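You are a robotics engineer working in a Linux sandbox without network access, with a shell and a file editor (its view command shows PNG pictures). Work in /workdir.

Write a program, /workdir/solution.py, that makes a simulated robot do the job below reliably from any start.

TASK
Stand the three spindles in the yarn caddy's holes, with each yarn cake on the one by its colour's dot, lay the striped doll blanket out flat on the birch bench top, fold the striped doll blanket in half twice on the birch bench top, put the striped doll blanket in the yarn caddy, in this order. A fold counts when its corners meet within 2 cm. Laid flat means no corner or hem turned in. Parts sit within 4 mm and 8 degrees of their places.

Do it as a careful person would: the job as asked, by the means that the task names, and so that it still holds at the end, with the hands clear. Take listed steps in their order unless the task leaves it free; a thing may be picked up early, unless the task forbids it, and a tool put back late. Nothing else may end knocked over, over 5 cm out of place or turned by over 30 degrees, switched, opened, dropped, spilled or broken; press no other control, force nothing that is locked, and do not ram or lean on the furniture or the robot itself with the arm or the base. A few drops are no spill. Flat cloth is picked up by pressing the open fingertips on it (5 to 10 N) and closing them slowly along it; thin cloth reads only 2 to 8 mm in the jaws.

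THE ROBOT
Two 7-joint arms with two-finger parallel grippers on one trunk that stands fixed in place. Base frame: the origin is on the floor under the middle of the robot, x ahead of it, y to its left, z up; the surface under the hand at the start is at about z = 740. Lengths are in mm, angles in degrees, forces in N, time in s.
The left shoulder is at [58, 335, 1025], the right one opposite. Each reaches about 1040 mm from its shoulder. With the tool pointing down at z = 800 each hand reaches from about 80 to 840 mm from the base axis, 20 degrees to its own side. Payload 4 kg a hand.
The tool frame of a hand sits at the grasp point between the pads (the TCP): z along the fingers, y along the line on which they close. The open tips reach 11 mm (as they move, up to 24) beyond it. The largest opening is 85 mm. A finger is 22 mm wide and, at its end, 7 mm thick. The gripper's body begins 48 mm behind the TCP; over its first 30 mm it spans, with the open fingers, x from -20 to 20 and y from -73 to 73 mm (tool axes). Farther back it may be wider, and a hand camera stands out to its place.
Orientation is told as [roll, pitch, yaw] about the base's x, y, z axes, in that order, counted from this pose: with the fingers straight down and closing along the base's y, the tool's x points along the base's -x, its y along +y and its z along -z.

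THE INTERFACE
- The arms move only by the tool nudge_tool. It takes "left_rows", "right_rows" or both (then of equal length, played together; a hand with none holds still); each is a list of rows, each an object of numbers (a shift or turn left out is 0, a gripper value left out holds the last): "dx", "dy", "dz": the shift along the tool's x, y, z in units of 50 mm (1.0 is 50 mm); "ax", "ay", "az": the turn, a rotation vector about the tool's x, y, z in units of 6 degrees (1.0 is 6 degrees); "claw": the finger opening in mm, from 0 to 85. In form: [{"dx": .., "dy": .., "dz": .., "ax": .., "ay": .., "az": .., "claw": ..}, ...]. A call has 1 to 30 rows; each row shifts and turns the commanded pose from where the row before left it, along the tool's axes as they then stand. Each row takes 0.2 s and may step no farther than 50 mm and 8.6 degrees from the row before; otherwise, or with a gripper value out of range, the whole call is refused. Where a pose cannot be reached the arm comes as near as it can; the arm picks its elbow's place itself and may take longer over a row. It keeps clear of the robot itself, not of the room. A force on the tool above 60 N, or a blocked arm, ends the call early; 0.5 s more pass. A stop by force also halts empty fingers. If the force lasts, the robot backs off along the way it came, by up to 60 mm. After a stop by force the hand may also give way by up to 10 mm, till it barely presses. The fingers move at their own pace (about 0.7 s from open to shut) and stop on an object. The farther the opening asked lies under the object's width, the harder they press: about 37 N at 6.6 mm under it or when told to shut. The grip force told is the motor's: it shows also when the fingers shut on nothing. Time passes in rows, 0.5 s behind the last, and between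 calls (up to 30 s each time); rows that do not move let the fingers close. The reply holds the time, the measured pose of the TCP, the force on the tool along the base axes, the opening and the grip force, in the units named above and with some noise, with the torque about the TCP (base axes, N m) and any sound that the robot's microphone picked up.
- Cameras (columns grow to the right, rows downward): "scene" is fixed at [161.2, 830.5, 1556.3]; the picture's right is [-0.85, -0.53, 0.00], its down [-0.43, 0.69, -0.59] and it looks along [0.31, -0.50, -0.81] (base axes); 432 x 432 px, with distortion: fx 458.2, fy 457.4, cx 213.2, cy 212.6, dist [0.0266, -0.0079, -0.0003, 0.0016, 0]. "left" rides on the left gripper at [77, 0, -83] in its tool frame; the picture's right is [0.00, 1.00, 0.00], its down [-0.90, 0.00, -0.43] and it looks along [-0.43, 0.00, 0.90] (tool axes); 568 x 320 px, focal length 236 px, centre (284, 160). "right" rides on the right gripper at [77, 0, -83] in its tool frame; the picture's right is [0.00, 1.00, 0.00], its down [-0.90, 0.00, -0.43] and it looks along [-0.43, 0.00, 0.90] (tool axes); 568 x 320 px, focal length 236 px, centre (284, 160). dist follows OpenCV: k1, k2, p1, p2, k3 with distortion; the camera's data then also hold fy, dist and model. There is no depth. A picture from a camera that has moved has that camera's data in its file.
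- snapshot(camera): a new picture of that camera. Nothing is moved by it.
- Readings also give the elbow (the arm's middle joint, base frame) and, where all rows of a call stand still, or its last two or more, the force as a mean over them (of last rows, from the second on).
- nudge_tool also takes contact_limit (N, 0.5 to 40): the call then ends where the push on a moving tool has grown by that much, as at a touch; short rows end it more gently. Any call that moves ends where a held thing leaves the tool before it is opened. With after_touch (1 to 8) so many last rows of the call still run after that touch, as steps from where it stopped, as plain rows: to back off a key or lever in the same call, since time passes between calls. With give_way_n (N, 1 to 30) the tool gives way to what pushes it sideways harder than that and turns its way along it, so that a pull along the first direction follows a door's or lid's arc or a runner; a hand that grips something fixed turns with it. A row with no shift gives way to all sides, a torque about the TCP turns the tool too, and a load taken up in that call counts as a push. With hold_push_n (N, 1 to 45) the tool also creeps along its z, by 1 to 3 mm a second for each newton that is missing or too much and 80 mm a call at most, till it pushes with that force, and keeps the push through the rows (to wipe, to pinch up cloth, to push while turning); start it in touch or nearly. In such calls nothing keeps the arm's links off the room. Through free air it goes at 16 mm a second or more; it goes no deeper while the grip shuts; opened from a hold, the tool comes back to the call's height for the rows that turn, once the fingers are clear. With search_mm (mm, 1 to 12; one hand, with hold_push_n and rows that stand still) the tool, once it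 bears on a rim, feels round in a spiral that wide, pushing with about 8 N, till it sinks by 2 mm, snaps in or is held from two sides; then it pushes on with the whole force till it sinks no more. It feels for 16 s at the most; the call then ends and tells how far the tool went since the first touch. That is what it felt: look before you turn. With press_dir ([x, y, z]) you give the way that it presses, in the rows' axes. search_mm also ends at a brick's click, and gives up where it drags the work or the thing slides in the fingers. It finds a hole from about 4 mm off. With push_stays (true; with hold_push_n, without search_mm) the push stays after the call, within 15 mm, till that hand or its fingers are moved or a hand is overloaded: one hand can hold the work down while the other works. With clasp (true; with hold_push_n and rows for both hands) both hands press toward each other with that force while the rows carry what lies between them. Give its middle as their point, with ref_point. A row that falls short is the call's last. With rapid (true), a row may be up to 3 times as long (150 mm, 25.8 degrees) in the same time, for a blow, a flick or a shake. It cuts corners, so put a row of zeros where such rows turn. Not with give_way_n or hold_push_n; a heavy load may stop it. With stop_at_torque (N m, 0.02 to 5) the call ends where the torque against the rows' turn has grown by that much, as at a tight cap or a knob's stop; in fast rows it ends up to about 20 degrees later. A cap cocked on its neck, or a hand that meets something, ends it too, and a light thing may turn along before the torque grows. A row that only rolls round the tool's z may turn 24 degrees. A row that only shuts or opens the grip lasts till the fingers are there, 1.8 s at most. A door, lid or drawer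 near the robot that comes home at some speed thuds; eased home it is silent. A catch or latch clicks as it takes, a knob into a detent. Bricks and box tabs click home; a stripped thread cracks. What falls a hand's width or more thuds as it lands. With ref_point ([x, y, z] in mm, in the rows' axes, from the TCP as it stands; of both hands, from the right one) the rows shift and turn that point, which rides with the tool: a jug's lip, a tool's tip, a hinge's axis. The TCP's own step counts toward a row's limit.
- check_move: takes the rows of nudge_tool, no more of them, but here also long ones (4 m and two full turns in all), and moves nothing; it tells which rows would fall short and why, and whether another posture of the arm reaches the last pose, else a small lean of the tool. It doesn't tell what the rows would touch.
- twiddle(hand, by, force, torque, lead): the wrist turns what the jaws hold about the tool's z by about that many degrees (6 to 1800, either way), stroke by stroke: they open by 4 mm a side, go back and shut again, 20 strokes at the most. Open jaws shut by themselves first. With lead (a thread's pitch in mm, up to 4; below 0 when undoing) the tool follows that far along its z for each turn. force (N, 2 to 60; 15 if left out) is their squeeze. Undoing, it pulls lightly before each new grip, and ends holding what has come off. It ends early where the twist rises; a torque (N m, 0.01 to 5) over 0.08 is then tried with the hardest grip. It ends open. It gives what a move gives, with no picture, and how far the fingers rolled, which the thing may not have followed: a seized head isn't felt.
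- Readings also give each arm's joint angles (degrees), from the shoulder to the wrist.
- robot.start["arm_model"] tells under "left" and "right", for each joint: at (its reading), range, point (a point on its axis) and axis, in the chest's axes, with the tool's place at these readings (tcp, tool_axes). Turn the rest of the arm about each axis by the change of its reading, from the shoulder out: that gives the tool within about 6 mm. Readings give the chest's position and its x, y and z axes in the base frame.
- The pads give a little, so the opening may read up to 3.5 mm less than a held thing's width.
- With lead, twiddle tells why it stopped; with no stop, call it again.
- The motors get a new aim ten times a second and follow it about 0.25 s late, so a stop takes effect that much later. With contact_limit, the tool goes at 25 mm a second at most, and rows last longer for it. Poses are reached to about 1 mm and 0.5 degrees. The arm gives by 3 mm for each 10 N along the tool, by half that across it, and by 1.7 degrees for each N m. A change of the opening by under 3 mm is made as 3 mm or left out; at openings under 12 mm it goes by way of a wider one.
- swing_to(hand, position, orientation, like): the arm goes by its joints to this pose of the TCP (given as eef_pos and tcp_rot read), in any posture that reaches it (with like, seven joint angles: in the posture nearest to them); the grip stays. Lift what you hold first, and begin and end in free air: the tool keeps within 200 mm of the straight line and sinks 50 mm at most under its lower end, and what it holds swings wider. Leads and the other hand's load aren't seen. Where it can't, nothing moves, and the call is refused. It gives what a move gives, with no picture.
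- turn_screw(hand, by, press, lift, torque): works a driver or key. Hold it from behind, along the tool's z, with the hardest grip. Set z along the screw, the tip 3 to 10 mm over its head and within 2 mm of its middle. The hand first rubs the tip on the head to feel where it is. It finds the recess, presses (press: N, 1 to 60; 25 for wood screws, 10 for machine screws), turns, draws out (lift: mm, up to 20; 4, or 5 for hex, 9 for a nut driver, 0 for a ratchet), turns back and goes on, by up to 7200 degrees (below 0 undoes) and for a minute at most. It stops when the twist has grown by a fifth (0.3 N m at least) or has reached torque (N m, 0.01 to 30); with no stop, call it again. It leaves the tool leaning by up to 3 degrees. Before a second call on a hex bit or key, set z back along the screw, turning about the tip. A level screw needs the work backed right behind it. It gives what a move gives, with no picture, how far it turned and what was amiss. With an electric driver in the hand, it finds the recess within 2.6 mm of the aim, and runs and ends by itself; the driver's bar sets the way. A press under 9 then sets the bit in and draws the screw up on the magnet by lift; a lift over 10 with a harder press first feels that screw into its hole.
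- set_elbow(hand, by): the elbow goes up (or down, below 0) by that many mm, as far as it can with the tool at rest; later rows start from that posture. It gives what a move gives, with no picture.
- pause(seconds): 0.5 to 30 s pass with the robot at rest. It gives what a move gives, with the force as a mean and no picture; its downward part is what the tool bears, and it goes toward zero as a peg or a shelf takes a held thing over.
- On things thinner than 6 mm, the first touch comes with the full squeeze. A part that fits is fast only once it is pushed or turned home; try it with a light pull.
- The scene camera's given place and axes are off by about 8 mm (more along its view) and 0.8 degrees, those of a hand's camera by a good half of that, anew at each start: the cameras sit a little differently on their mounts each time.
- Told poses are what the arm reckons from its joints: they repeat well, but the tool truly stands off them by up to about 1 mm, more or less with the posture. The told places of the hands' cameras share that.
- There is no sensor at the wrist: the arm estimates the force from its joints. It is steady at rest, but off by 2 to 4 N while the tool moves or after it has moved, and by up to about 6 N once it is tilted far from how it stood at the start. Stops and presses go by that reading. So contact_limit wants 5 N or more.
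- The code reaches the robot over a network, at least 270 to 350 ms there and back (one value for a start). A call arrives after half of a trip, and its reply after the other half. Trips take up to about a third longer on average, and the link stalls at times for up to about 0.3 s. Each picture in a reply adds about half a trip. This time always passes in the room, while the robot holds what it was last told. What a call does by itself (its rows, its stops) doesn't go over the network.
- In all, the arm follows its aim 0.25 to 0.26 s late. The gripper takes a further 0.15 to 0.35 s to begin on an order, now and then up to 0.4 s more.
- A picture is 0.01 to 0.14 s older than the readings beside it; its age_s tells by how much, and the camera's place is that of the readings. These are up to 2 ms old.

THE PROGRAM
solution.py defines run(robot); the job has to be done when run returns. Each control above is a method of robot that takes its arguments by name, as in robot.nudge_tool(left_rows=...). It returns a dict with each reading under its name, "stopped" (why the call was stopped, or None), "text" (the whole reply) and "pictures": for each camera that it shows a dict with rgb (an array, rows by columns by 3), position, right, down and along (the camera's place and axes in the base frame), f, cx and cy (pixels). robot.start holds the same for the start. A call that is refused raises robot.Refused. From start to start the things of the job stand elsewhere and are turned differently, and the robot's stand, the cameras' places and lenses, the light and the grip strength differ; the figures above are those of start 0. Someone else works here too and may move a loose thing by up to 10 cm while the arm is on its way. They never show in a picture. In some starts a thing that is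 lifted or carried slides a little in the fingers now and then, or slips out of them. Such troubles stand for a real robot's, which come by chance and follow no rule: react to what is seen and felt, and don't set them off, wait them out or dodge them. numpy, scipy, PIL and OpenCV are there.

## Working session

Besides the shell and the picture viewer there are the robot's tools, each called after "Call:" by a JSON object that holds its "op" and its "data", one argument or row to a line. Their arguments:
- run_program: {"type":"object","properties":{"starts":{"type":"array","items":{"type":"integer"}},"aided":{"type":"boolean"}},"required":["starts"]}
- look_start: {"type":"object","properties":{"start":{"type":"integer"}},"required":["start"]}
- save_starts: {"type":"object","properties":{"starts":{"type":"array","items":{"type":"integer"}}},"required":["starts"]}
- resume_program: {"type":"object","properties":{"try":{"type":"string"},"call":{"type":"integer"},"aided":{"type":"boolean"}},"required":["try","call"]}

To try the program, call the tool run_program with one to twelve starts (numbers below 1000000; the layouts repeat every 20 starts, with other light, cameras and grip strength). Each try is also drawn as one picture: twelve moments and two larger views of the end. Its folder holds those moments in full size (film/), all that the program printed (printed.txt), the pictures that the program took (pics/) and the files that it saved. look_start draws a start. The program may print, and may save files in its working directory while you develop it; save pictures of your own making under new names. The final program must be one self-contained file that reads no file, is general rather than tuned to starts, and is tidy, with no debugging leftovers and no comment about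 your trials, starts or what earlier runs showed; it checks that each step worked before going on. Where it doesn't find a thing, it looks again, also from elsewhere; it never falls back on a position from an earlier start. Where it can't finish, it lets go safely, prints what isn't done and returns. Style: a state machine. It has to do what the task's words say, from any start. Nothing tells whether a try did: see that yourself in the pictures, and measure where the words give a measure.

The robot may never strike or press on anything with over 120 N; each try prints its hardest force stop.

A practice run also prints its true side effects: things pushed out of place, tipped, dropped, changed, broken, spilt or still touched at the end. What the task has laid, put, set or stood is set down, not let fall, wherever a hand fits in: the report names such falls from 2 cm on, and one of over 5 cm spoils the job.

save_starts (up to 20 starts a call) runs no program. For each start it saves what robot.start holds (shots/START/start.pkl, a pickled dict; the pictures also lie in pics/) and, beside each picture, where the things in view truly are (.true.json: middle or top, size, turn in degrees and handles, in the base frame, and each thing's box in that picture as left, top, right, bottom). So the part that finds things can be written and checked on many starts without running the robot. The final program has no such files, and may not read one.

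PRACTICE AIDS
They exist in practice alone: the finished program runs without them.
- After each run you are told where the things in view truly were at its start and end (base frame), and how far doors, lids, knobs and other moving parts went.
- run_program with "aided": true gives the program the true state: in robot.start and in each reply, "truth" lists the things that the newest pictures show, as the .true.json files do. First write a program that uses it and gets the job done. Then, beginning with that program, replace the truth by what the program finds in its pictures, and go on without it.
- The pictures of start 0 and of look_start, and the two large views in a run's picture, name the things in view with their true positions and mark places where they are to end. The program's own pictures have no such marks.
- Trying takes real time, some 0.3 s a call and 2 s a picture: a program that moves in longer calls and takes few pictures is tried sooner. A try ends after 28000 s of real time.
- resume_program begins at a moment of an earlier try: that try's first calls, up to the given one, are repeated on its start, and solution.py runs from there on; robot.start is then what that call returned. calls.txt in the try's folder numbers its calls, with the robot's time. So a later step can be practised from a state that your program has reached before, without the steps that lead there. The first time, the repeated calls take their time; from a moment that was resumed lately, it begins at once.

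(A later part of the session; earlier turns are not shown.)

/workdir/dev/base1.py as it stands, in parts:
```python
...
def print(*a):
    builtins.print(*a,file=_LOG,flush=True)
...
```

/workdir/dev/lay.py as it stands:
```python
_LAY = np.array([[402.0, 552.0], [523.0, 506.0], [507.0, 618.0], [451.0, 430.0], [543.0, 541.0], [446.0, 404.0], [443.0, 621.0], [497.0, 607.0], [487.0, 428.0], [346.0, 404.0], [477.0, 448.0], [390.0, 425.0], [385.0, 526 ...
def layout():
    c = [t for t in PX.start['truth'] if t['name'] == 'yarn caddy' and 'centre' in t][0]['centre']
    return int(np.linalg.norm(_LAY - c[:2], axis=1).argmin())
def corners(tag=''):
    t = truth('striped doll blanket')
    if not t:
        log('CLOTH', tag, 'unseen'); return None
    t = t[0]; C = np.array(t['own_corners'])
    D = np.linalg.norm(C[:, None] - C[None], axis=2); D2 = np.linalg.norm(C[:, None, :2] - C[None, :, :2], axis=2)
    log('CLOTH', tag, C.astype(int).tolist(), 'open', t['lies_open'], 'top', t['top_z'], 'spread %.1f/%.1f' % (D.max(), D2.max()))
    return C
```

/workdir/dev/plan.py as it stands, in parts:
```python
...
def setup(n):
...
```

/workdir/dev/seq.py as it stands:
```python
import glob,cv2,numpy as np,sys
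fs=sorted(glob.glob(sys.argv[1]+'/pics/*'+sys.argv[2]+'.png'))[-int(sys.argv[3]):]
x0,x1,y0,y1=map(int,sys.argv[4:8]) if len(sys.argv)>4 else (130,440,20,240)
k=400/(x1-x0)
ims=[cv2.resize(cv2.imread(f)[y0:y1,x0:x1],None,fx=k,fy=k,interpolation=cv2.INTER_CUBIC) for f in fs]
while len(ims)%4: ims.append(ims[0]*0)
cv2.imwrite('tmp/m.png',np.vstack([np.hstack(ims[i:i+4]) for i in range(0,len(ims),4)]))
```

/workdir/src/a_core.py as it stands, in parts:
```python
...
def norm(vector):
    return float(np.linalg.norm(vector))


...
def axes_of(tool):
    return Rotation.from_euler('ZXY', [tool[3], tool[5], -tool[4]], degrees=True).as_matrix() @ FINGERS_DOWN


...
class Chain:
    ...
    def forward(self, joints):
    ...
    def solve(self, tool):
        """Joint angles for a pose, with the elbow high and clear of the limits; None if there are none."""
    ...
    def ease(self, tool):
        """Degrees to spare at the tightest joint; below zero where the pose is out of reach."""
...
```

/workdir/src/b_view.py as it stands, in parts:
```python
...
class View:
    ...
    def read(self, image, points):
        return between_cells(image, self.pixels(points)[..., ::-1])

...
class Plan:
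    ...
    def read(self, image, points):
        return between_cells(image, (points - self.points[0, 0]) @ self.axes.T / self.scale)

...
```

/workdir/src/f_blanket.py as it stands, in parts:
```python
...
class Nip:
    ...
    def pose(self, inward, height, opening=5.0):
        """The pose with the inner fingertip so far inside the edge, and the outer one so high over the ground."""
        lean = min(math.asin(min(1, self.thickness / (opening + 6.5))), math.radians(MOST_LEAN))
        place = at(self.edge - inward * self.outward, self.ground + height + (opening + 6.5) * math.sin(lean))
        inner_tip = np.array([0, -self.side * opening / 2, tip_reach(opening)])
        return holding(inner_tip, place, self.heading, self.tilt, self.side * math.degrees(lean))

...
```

Call:
{"op": "resume_program", "data": {
  "try": "026_start110",
  "call": 165,
  "aided": true
}}

```text
start 110: the program ran to its end; ended at 396 s after 17 calls; force stops 0; side effects: none; picture: runs/029_start110/film.png
truly, at the start (base frame, mm): caddy spindle middle [451.0, 552.0, 752.0], turned -132.0 degrees; yarn cake middle [481.0, 445.0, 766.0], turned 48.0 degrees; caddy spindle middle [411.0, 507.0, 752.0], turned -132.0 degrees; yarn cake middle [427.0, 385.0, 766.0], turned 48.0 degrees; caddy spindle middle [371.0, 462.0, 752.0], turned -132.0 degrees; yarn cake middle [534.0, 505.0, 766.0], turned 48.0 degrees; striped doll blanket middle [447.0, 21.0, 765.0], its own corners [[462.0, 2.0, 743.0], [462.0, 110.0, 743.0], [402.0, 86.0, 758.0], [377.0, -106.0, 743.0]], 26% lying open; birch bench top top [635.0, 305.0, 740.0], turned -90.0 degrees; yarn caddy top [444.0, 478.0, 746.0], turned -132.0 degrees; yarn caddy middle [477.0, 448.0, 756.0],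 turned -132.0 degrees
truly, at the end (base frame, mm): caddy spindle middle [618.0, 429.0, 793.0], turned -9.0 degrees; yarn cake middle [618.0, 429.0, 790.0], turned 49.0 degrees; caddy spindle middle [565.0, 370.0, 793.0], turned -10.0 degrees; yarn cake middle [566.0, 370.0, 790.0], turned 48.0 degrees; caddy spindle middle [511.0, 310.0, 793.0], turned -9.0 degrees; yarn cake middle [511.0, 310.0, 790.0], turned 18.0 degrees; striped doll blanket middle [425.0, -20.0, 753.0], its own corners [[344.0, -83.0, 743.0], [344.0, -65.0, 755.0], [395.0, -65.0, 753.0], [343.0, -89.0, 752.0]], 27% lying open; birch bench top top [635.0, 305.0, 740.0], turned -90.0 degrees; yarn caddy top [444.0, 477.0, 746.0], turned -132.0 degrees; orange jumper middle [663.0, -287.0, 769.0], its own corners (two of the hem, then the upper outer ends) [[769.0, -294.0, 744.0], [565.0, -357.0, 743.0], [609.0, -298.0, 743.0], [660.0, -236.0, 743.0]], the middle of its top edge [694.0, -341.0, 741.0], 17% lying open
```

```bash
cd /workdir; d=$(ls -d runs/* | tail -1); grep "CLOTH\|Error\|Setback" $d/log.txt; python3 dev/seq.py $d right 8 150 420 20 210
```

```text
CLOTH 230 [[344, -83, 743], [375, 189, 764], [361, 178, 787], [343, -89, 754]] open 0.47 top 799.0 spread 280.0/279.8
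CLOTH 190 [[344, -83, 743], [406, 156, 794], [356, 128, 839], [343, -89, 754]] open 0.41 top 841.0 spread 256.1/253.0
CLOTH 135 [[344, -83, 743], [400, 102, 820], [433, 12, 802], [343, -89, 754]] open 0.32 top 868.0 spread 210.0/199.3
CLOTH 80 [[344, -83, 743], [362, 39, 828], [412, -43, 784], [343, -89, 754]] open 0.29 top 850.0 spread 149.8/129.4
CLOTH 45 [[344, -83, 743], [361, 5, 809], [395, -64, 753], [343, -89, 754]] open 0.27 top 821.0 spread 111.3/95.7
CLOTH 31 [[344, -83, 743], [366, -22, 805], [395, -65, 753], [343, -89, 754]] open 0.27 top 805.0 spread 89.7/70.8
CLOTH open [[344, -83, 743], [344, -65, 757], [395, -65, 753], [343, -89, 752]] open 0.27 top 782.0 spread 57.3/57.3
CLOTH away [[344, -83, 743], [344, -65, 755], [395, -65, 753], [343, -89, 752]] open 0.27 top 775.0 spread 57.3/57.3
```

View /workdir/tmp/m.png

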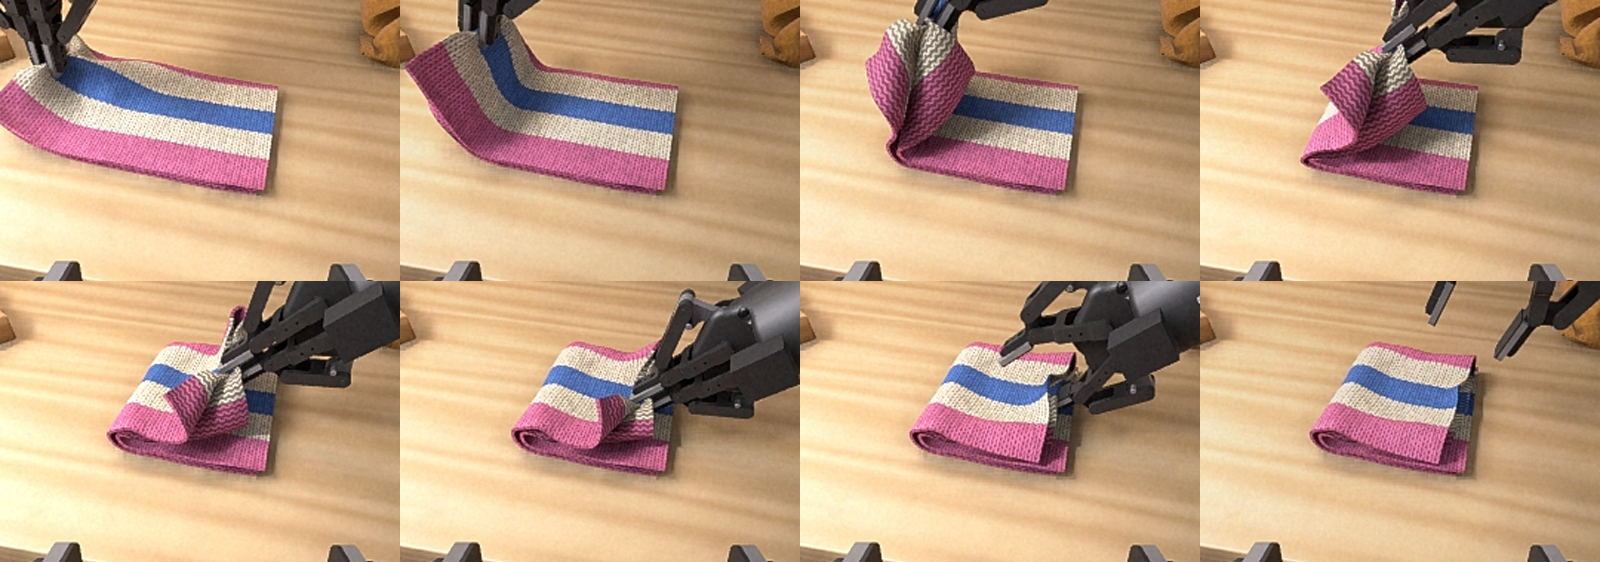

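```bash
cd /workdir; cat > dev/two.py <<'EOF'
exec(open('/workdir/dev/plan.py').read().split("if __name__")[0])
body,w,S,K,T=setup(0)
def spheres(ch,tool):
    q=ch.solve(tool)
    if q is None: return None
    _,_,p,_=ch.forward(q); A=axes_of(tool)
    out=[np.c_[np.linspace(p[1],p[3],9),np.full(9,55)],np.c_[np.linspace(p[3],p[5],8),np.full(8,50)]]
    own=np.array([(0,0,-260,46),(0,0,-210,46),(0,0,-160,46),(50,0,-142,36),(-8,0,-105,46),(72,0,-95,28),(0,0,-55,28),(0,0,0,20)],float)
    return np.vstack(out+[np.c_[tool[:3]+own[:,:3]@A.T,own[:,3]]])
def gap(L,R):
    a,b=spheres(body.chain['left'],L),spheres(body.chain['right'],R)
    if a is None or b is None: return -99
    return (np.linalg.norm(a[:,None,:3]-b[None,:,:3],axis=2)-a[:,None,3]-b[None,:,3]).min()
for near in ('right','left'):
  for tn,tf in ((0,0),(-6,0),(-6,-6),(-12,-6),(-12,0),(0,-12)):
    s=''
    for y,z in ((240,765),(240,815),(170,765),(170,815),(100,900),(-20,790),(-90,790),(-90,860)):
        N=pose([345,y,z],180,tn); F=pose([483,y,z],0,tf)
        L,R=(F,N) if near=='right' else (N,F)
        s+=' (g%3d e%3d %3d)'%(gap(L,R),body.chain['left'].ease(L),body.chain['right'].ease(R))
    print(near,'%3d %3d'%(tn,tf),s)
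EOF
python3 dev/two.py
```

```text
right   0   0  (g 21 e 25  39) (g 10 e 33  39) (g 20 e 28  39) (g 10 e 35  39) (g -4 e 39  39) (g 14 e 39  27) (g 13 e 39  22) (g  7 e 39  29)
right  -6   0  (g 41 e 25  39) (g 37 e 33  39) (g 41 e 28  39) (g 37 e 35  39) (g 19 e 39  39) (g 41 e 39  22) (g 40 e 39  15) (g 34 e 39  24)
right  -6  -6  (g 52 e 35  39) (g 52 e 39  39) (g 52 e 37  39) (g 52 e 39  39) (g 34 e 39  39) (g 52 e 39  22) (g 52 e 39  15) (g 51 e 39  24)
right -12  -6  (g-99 e 35 -30) (g-99 e 39 -30) (g 63 e 37  36) (g-99 e 39 -30) (g-99 e 39 -30) (g 63 e 39  17) (g 63 e 39  10) (g 63 e 39  20)
right -12   0  (g-99 e 25 -30) (g-99 e 33 -30) (g 52 e 28  36) (g-99 e 35 -30) (g-99 e 39 -30) (g 52 e 39  17) (g 52 e 39  10) (g 52 e 39  20)
right   0 -12  (g 52 e 39  39) (g 43 e 39  39) (g 52 e 39  39) (g 44 e 39  39) (g 23 e 39  39) (g 50 e 39  27) (g 50 e 39  22) (g 42 e 36  29)
left   0   0  (g 14 e  8  14) (g 13 e 13  10) (g 15 e 12  38) (g 12 e 18  36) (g  5 e 30  39) (g 15 e 31  39) (g 15 e 38  35) (g  3 e 39  39)
left  -6   0  (g 41 e -1  14) (g 39 e  7  10) (g 41 e  3  38) (g 39 e 12  36) (g 32 e 26  39) (g 41 e 25  39) (g 41 e 33  35) (g 30 e 39  39)
left  -6  -6  (g 52 e -1  -2) (g 52 e  7 -10) (g 52 e  3  30) (g 52 e 12  28) (g 48 e 26  38) (g 52 e 25  39) (g 52 e 33  39) (g 44 e 39  39)
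left -12  -6  (g-99 e-30  -2) (g 63 e  1 -10) (g 63 e -6  30) (g 63 e  7  28) (g 63 e 22  38) (g 63 e 21  39) (g 63 e 28  39) (g 63 e 38  39)
left -12   0  (g-99 e-30  14) (g 52 e  1  10) (g 52 e -6  38) (g 52 e  7  36) (g 52 e 22  39) (g 52 e 21  39) (g 52 e 28  35) (g 52 e 38  39)
left   0 -12  (g-99 e  8 -30) (g-99 e 13 -30) (g 52 e 12  21) (g 49 e 18  18) (g 40 e 30  30) (g 50 e 31  39) (g 50 e 38  39) (g 34 e 39  39)
```

```bash
cd /workdir; ls; ls src dev; wc -l src/*.py; cat dev/mk.sh
```

```text
__pycache__
dev
pics
runs
shots
solution.py
src
start0
tmp
dev:
armdata.py
base0.py
base1.py
bl.py
brief.sh
cl.py
e2.py
e3.py
e4.py
e5.py
e6.py
e7.py
fs.py
g1.py
g2.py
kin.py
last.sh
lay.py
lg.sh
mk.sh
mont.py
mont2.py
off.py
pk.py
plan.py
plan2.py
plan3.py
r0.py
r1.py
r2.py
r3.py
r4.py
r5.py
r6.py
seq.py
sl.sh
st.py
stack.py
two.py

src:
a_core.py
b_view.py
c_parts.py
d_caddy.py
e_cloth.py
f_blanket.py
g_job.py
z_dev.py
  333 src/a_core.py
  263 src/b_view.py
  134 src/c_parts.py
  336 src/d_caddy.py
  121 src/e_cloth.py
  298 src/f_blanket.py
   37 src/g_job.py
   46 src/z_dev.py
 1568 total
cat src/[a-w]_*.py dev/lay.py dev/$1 src/z_dev.py > solution.py; python3 -m py_compile solution.py
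```

```bash
cd /workdir; cat src/a_core.py
```

```text
"""Set up the yarn caddy, then spread, fold and stow the doll blanket.

Lengths are in mm and angles in degrees, in the robot's base frame.  A pose is
[x, y, z, heading, tilt, roll]: the heading is the side on which the hand's camera
sits, the tilt swings the fingers from straight down toward the heading, and the
roll swings them to the left of it.
"""
import contextlib
import functools
import itertools
import math

import cv2
import numpy as np
from scipy import ndimage
from scipy.optimize import least_squares
from scipy.spatial.transform import Rotation

HANDS = ('left', 'right')
BENCH = 740.0
SHORT = 'out of reach'
UP = np.array([0.0, 0.0, 1.0])
FINGERS_DOWN = np.diag([1.0, -1.0, -1.0])
TOLD_ZERO = np.diag([-1.0, 1.0, -1.0])
WRIST_BEHIND_TCP = 310.0
CAMERA_PLACE = np.array([77.0, 0.0, -83.0])
CAMERA_AXES = np.array([[0.0, 1.0, 0.0], [-0.9026, 0.0, -0.4305], [-0.4305, 0.0, 0.9026]]).T


class Setback(Exception):
    """A step has not worked; the job looks again and goes on from what it finds."""


# ---------------------------------------------------------------- geometry

def norm(vector):
    return float(np.linalg.norm(vector))


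def unit(vector):
    return np.asarray(vector, float) / norm(vector)


def toward(angle):
    return np.array([math.cos(math.radians(angle)), math.sin(math.radians(angle))])


def bearing(vector):
    return math.degrees(math.atan2(vector[1], vector[0]))


def left_of(vector):
    return np.array([-vector[1], vector[0]])


def wrap(angle):
    return (angle + 180.0) % 360.0 - 180.0


def at(point, z):
    return np.array([point[0], point[1], z], float)


def pose(place, heading, tilt=0.0, roll=0.0):
    return np.array([*place, heading, tilt, roll], float)


def shifted(old, by):
    return old + np.r_[by, 0.0, 0.0, 0.0]


def at_height(old, z):
    return np.r_[old[:2], z, old[3:]]


def axes_of(tool):
    return Rotation.from_euler('ZXY', [tool[3], tool[5], -tool[4]], degrees=True).as_matrix() @ FINGERS_DOWN


def pose_from(place, axes):
    heading, roll, tilt = Rotation.from_matrix(axes @ FINGERS_DOWN).as_euler('ZXY', degrees=True)
    return pose(place, heading, -tilt, roll)


def holding(offset, place, heading, tilt=0.0, roll=0.0):
    """The pose that brings a point, given in the tool's frame, to a place."""
    turned = pose(place, heading, tilt, roll)
    return shifted(turned, -axes_of(turned) @ offset)


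def tip_reach(opening):
    """How far the fingertips stand beyond the TCP."""
    return float(np.interp(opening, [0, 20, 40, 50, 60, 70, 85], [24, 23.7, 22, 20.5, 18.5, 16, 11]))


def gap_to_segment(points, start, end):
    along = end - start
    share = np.clip((points - start) @ along / max(along @ along, 1e-9), 0, 1)
    return np.linalg.norm(points - start - share[..., None] * along, axis=-1)


def hand_clearance(tool, opening, points):
    """The least distance from the hand, taken as a set of boxes, to some points; below zero where it covers one."""
    inner, tip = opening / 2, tip_reach(opening)
    boxes = np.array([(-11, 11, inner, inner + 9, tip - 38, tip),          # pads
                      (-17, 17, inner, inner + 34, tip - 65, tip - 38),    # knuckles
                      (-20, 20, 0, 68, -85, -42),                          # links
                      (-53, 40, 0, 30, -125, -75),                         # palm
                      (40, 98, 0, 18, -115, -74),                          # camera
                      (-42, 82, 0, 46, -170, -115),
                      (-46, 46, 0, 46, -330, -170)], float)                # wrist
    local = (points - tool[:3]) @ axes_of(tool)
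    local[:, 1] = abs(local[:, 1])
    outside = np.maximum(boxes[:, None, 0::2] - local, local - boxes[:, None, 1::2])
    return float((np.linalg.norm(np.maximum(outside, 0), axis=-1) + np.minimum(outside.max(-1), 0)).min())


# ---------------------------------------------------------------- the arms

class Chain:
    """Kinematics of one arm, from the model that the robot tells."""

    def __init__(self, model, chest):
        self.at = np.array(model['at'], float)
        self.low, self.high = np.array(model['range'], float).T
        self.point = np.array(model['point'], float) + chest
        self.axis = np.array([unit(axis) for axis in model['axis']])
        self.cross = [np.cross(np.eye(3), axis) for axis in self.axis]
        self.tcp = np.array(model['tcp'], float) + chest
        self.tool = np.array(model['tool_axes'], float).T
        self.base = self.point[0, :2]

    def forward(self, joints):
        turn, shift = np.eye(3), np.zeros(3)
        points, axes = [], []
        for point, axis, cross, angle in zip(self.point, self.axis, self.cross, np.radians(joints - self.at)):
            points.append(turn @ point + shift)
            axes.append(turn @ axis)
            own = np.eye(3) + math.sin(angle) * cross + (1 - math.cos(angle)) * cross @ cross
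            shift = shift + turn @ (point - own @ point)
            turn = turn @ own
        return turn @ self.tcp + shift, turn @ self.tool, np.array(points), np.array(axes)

    def wrist(self, tool):
        """Where the wrist stands, seen from above and from the arm's base."""
        return (tool[:3] - WRIST_BEHIND_TCP * axes_of(tool)[:, 2])[:2] - self.base

    def twist(self, tool):
        """The heading counted from straight outward; the last joint ends near half a turn."""
        return tool[3] - bearing(self.wrist(tool))

    def solve(self, tool):
        """Joint angles for a pose, with the elbow high and clear of the limits; None if there are none."""
        wanted = axes_of(tool)
        mirror = math.copysign(1, self.base[1])
        joints = np.array([-bearing(self.wrist(tool)), 25, 0, 95, 0, 60, -mirror * wrap(self.twist(tool))])
        joints = np.clip(joints, self.low + 10, self.high - 10)
        for count in range(40):
            place, now, points, axes = self.forward(joints)
            error = np.r_[(tool[:3] - place) / 300, Rotation.from_matrix(wanted @ now.T).as_rotvec()]
            jacobian = np.vstack([np.cross(axes, place - points).T / 300, axes.T])
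            inverse = jacobian.T @ np.linalg.inv(jacobian @ jacobian.T + 1e-3 * np.eye(6))
            step = inverse @ error
            if count < 32:
                wish = 0.6 * (np.maximum(self.low + 15 - joints, 0) - np.maximum(joints - self.high + 15, 0))
                wish[2] -= 0.5 * joints[2]
                step += (np.eye(7) - inverse @ jacobian) @ np.radians(wish)
            step *= min(1, 0.5 / (np.abs(step).max() + 1e-9))
            joints = np.clip(joints + np.degrees(step), self.low, self.high)
            if np.abs(step).max() < 5e-3 and np.abs(error).max() < 3e-3:
                break
        return joints if np.abs(error).max() < 5e-3 else None

    def ease(self, tool):
        """Degrees to spare at the tightest joint; below zero where the pose is out of reach."""
        joints = self.solve(tool)
        if joints is None:
            return -30.0
        spare = np.minimum(joints - self.low, self.high - joints)
        spare[3] = min(spare[3], joints[3] - 15)
        spare[5] = min(spare[5], joints[5] - 5)
        return float(min(spare.min(), 40 - abs(joints[2]) / 2))


class Body:
    """Moves the hands by absolute poses and keeps the newest reading."""

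    def __init__(self, robot):
        self.robot = robot
        self.reading = robot.start
        chest = np.array(robot.start['chest position'], float)
        self.chain = {hand: Chain(robot.start['arm_model'][hand], chest) for hand in HANDS}
        self.aim = {hand: self.unwound(hand, self.measured(hand)) for hand in HANDS}

    def told(self, hand, name):
        return np.array(self.reading[f'{hand}_{name}'], float)

    def opening(self, hand):
        return float(self.told(hand, 'opening'))

    def measured(self, hand):
        axes = Rotation.from_euler('xyz', self.told(hand, 'tcp_rot'), degrees=True).as_matrix() @ TOLD_ZERO
        return pose_from(self.told(hand, 'eef_pos'), axes)

    def unwound(self, hand, tool):
        """The same pose, its heading counted so that the wrist need not pass its end."""
        twist = self.chain[hand].twist(tool)
        return tool + np.array([0, 0, 0, wrap(twist) - twist, 0, 0])

    def follow(self, hand):
        """Take the measured pose as the commanded one."""
        now = self.measured(hand)
        now[3] = self.aim[hand][3] + wrap(now[3] - self.aim[hand][3])
        self.aim[hand] = now

    def move(self, ways, pace=40.0, **options):
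        """Lead hands through lists of poses, each with an opening as its seventh number if that changes.

        Returns why the robot stopped early, or None.
        """
        rows = {hand: [] for hand in ways}
        for stops in zip(*ways.values()):
            legs = {}
            for hand, stop in zip(ways, stops):
                legs[hand] = np.array(stop[:6]) - self.aim[hand]
                legs[hand][3] = wrap(legs[hand][3])
            count = max(1, *(math.ceil(max(norm(leg[:3]) / pace, abs(leg[3:]).sum() / 8.4)) for leg in legs.values()))
            for (hand, leg), stop in zip(legs.items(), stops):
                for _ in range(count):
                    rows[hand].append(row_between(self.aim[hand], self.aim[hand] + leg / count, *stop[6:]))
                    self.aim[hand] = self.aim[hand] + leg / count
        stopped = None
        for first in range(0, len(rows[hand]), 30):
            self.reading = self.robot.nudge_tool(**{f'{hand}_rows': rows[hand][first:first + 30] for hand in ways},
                                                 **options)
            stopped = self.reading['stopped'] or (SHORT if SHORT in self.reading['text'] else None)
            if stopped:
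                for hand in ways:
                    self.follow(hand)
                break
        return stopped

    def go(self, hand, *stops, **options):
        """Move one hand through free air."""
        self.go_both({hand: stops}, **options)

    def go_both(self, ways, **options):
        stopped = self.move(ways, **options)
        if stopped:
            raise Setback(f'a move ended early: {stopped}')

    def grip(self, opening, *hands):
        self.move({hand: [np.r_[self.aim[hand], opening]] for hand in hands})

    def route(self, hand, goal, height):
        """A way up to a height, round the arm's base and the wrist's end, and down to the goal."""
        chain, start = self.chain[hand], self.aim[hand]
        twists = chain.twist(start), wrap(chain.twist(goal))
        turn = twists[1] - twists[0]
        if abs(twists[1]) > 172 and abs(turn) > 180:
            turn = wrap(turn)
        ends = [np.array([norm(chain.wrist(tool)), bearing(chain.wrist(tool)), max(tool[2], height), *tool[4:6]])
                for tool in (start, goal)]
        count = max(1, math.ceil(max(norm(goal[:2] - start[:2]) / 80, abs(turn) / 15, abs(goal[4] - start[4]) / 15)))
        way = [at_height(start, height)] if start[2] < height else []
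        for share in np.linspace(0, 1, count + 1)[1:]:
            radius, side, z, tilt, roll = ends[0] + share * (ends[1] - ends[0])
            tool = pose([0, 0, z], side + twists[0] + share * turn, tilt, roll)
            tool[:2] = chain.base + radius * toward(side) + WRIST_BEHIND_TCP * axes_of(tool)[:2, 2]
            way.append(tool)
        return way + ([goal[:6]] if goal[2] < height else [])

    def travel(self, hand, goal, height=900.0, opening=None, pace=40.0):
        """Cross the bench at a height; where the arm gets stuck on the way, it goes by its joints instead."""
        way = self.route(hand, goal, height)
        stopped = self.move({hand: way if opening is None else [np.r_[stop, opening] for stop in way]}, pace)
        if stopped == SHORT:
            self.move({hand: [at_height(self.aim[hand], max(self.aim[hand][2], height + 60))]})
            self.swing(hand, at_height(goal, max(goal[2], height + 60)))
            self.go(hand, goal)
        elif stopped:
            raise Setback(f'a move ended early: {stopped}')
        self.raise_elbow(hand)

    def swing(self, hand, goal):
        joints = self.chain[hand].solve(goal)
        if joints is None:
            raise Setback('a pose is out of reach')
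        turn = Rotation.from_matrix(axes_of(goal) @ TOLD_ZERO).as_euler('xyz', degrees=True)
        try:
            self.reading = self.robot.swing_to(hand=hand, position=goal[:3].tolist(), orientation=turn.tolist(),
                                               like=joints.tolist())
        except self.robot.Refused as refusal:
            raise Setback(f'the arm finds no way: {refusal}')
        self.aim[hand] = self.unwound(hand, self.measured(hand) if self.reading['stopped'] else goal)

    def raise_elbow(self, hand):
        """Bring an elbow that has drifted aside back up."""
        joints = self.chain[hand].solve(self.aim[hand])
        if joints is not None:
            rise = self.chain[hand].forward(joints)[2][3, 2] - self.told(hand, 'elbow')[2]
            if rise > 60:
                self.reading = self.robot.set_elbow(hand=hand, by=float(rise - 10))

    def park(self, hand):
        """Bring a hand up in front of its own arm's base, out of the other's way."""
        place = at(self.chain[hand].base + [270, 0], 1080)
        if norm(self.aim[hand][:3] - place) > 20:
            self.travel(hand, pose(place, 0), opening=85)

    def rise(self, hand, by):
        self.move({hand: [shifted(self.aim[hand], by * UP)]})

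    def feel_in(self, hand, direction):
        """Press what is held on a rim and feel round till it sinks."""
        press = (direction @ axes_of(self.aim[hand])).tolist()
        self.reading = self.robot.nudge_tool(**{f'{hand}_rows': [{}] * 5}, hold_push_n=10, search_mm=5, press_dir=press)
        self.follow(hand)

    def settle(self, hand, goal):
        """Take out what the arm has missed of a pose."""
        self.follow(hand)
        self.go(hand, goal)


def row_between(start, end, opening=None):
    axes = axes_of(start)
    shift = axes.T @ (end[:3] - start[:3]) / 50
    turn = Rotation.from_matrix(axes.T @ axes_of(end)).as_rotvec(degrees=True) / 6
    row = dict(zip(('dx', 'dy', 'dz', 'ax', 'ay', 'az'), np.r_[shift, turn].tolist()))
    return row if opening is None else dict(row, claw=float(opening))
```

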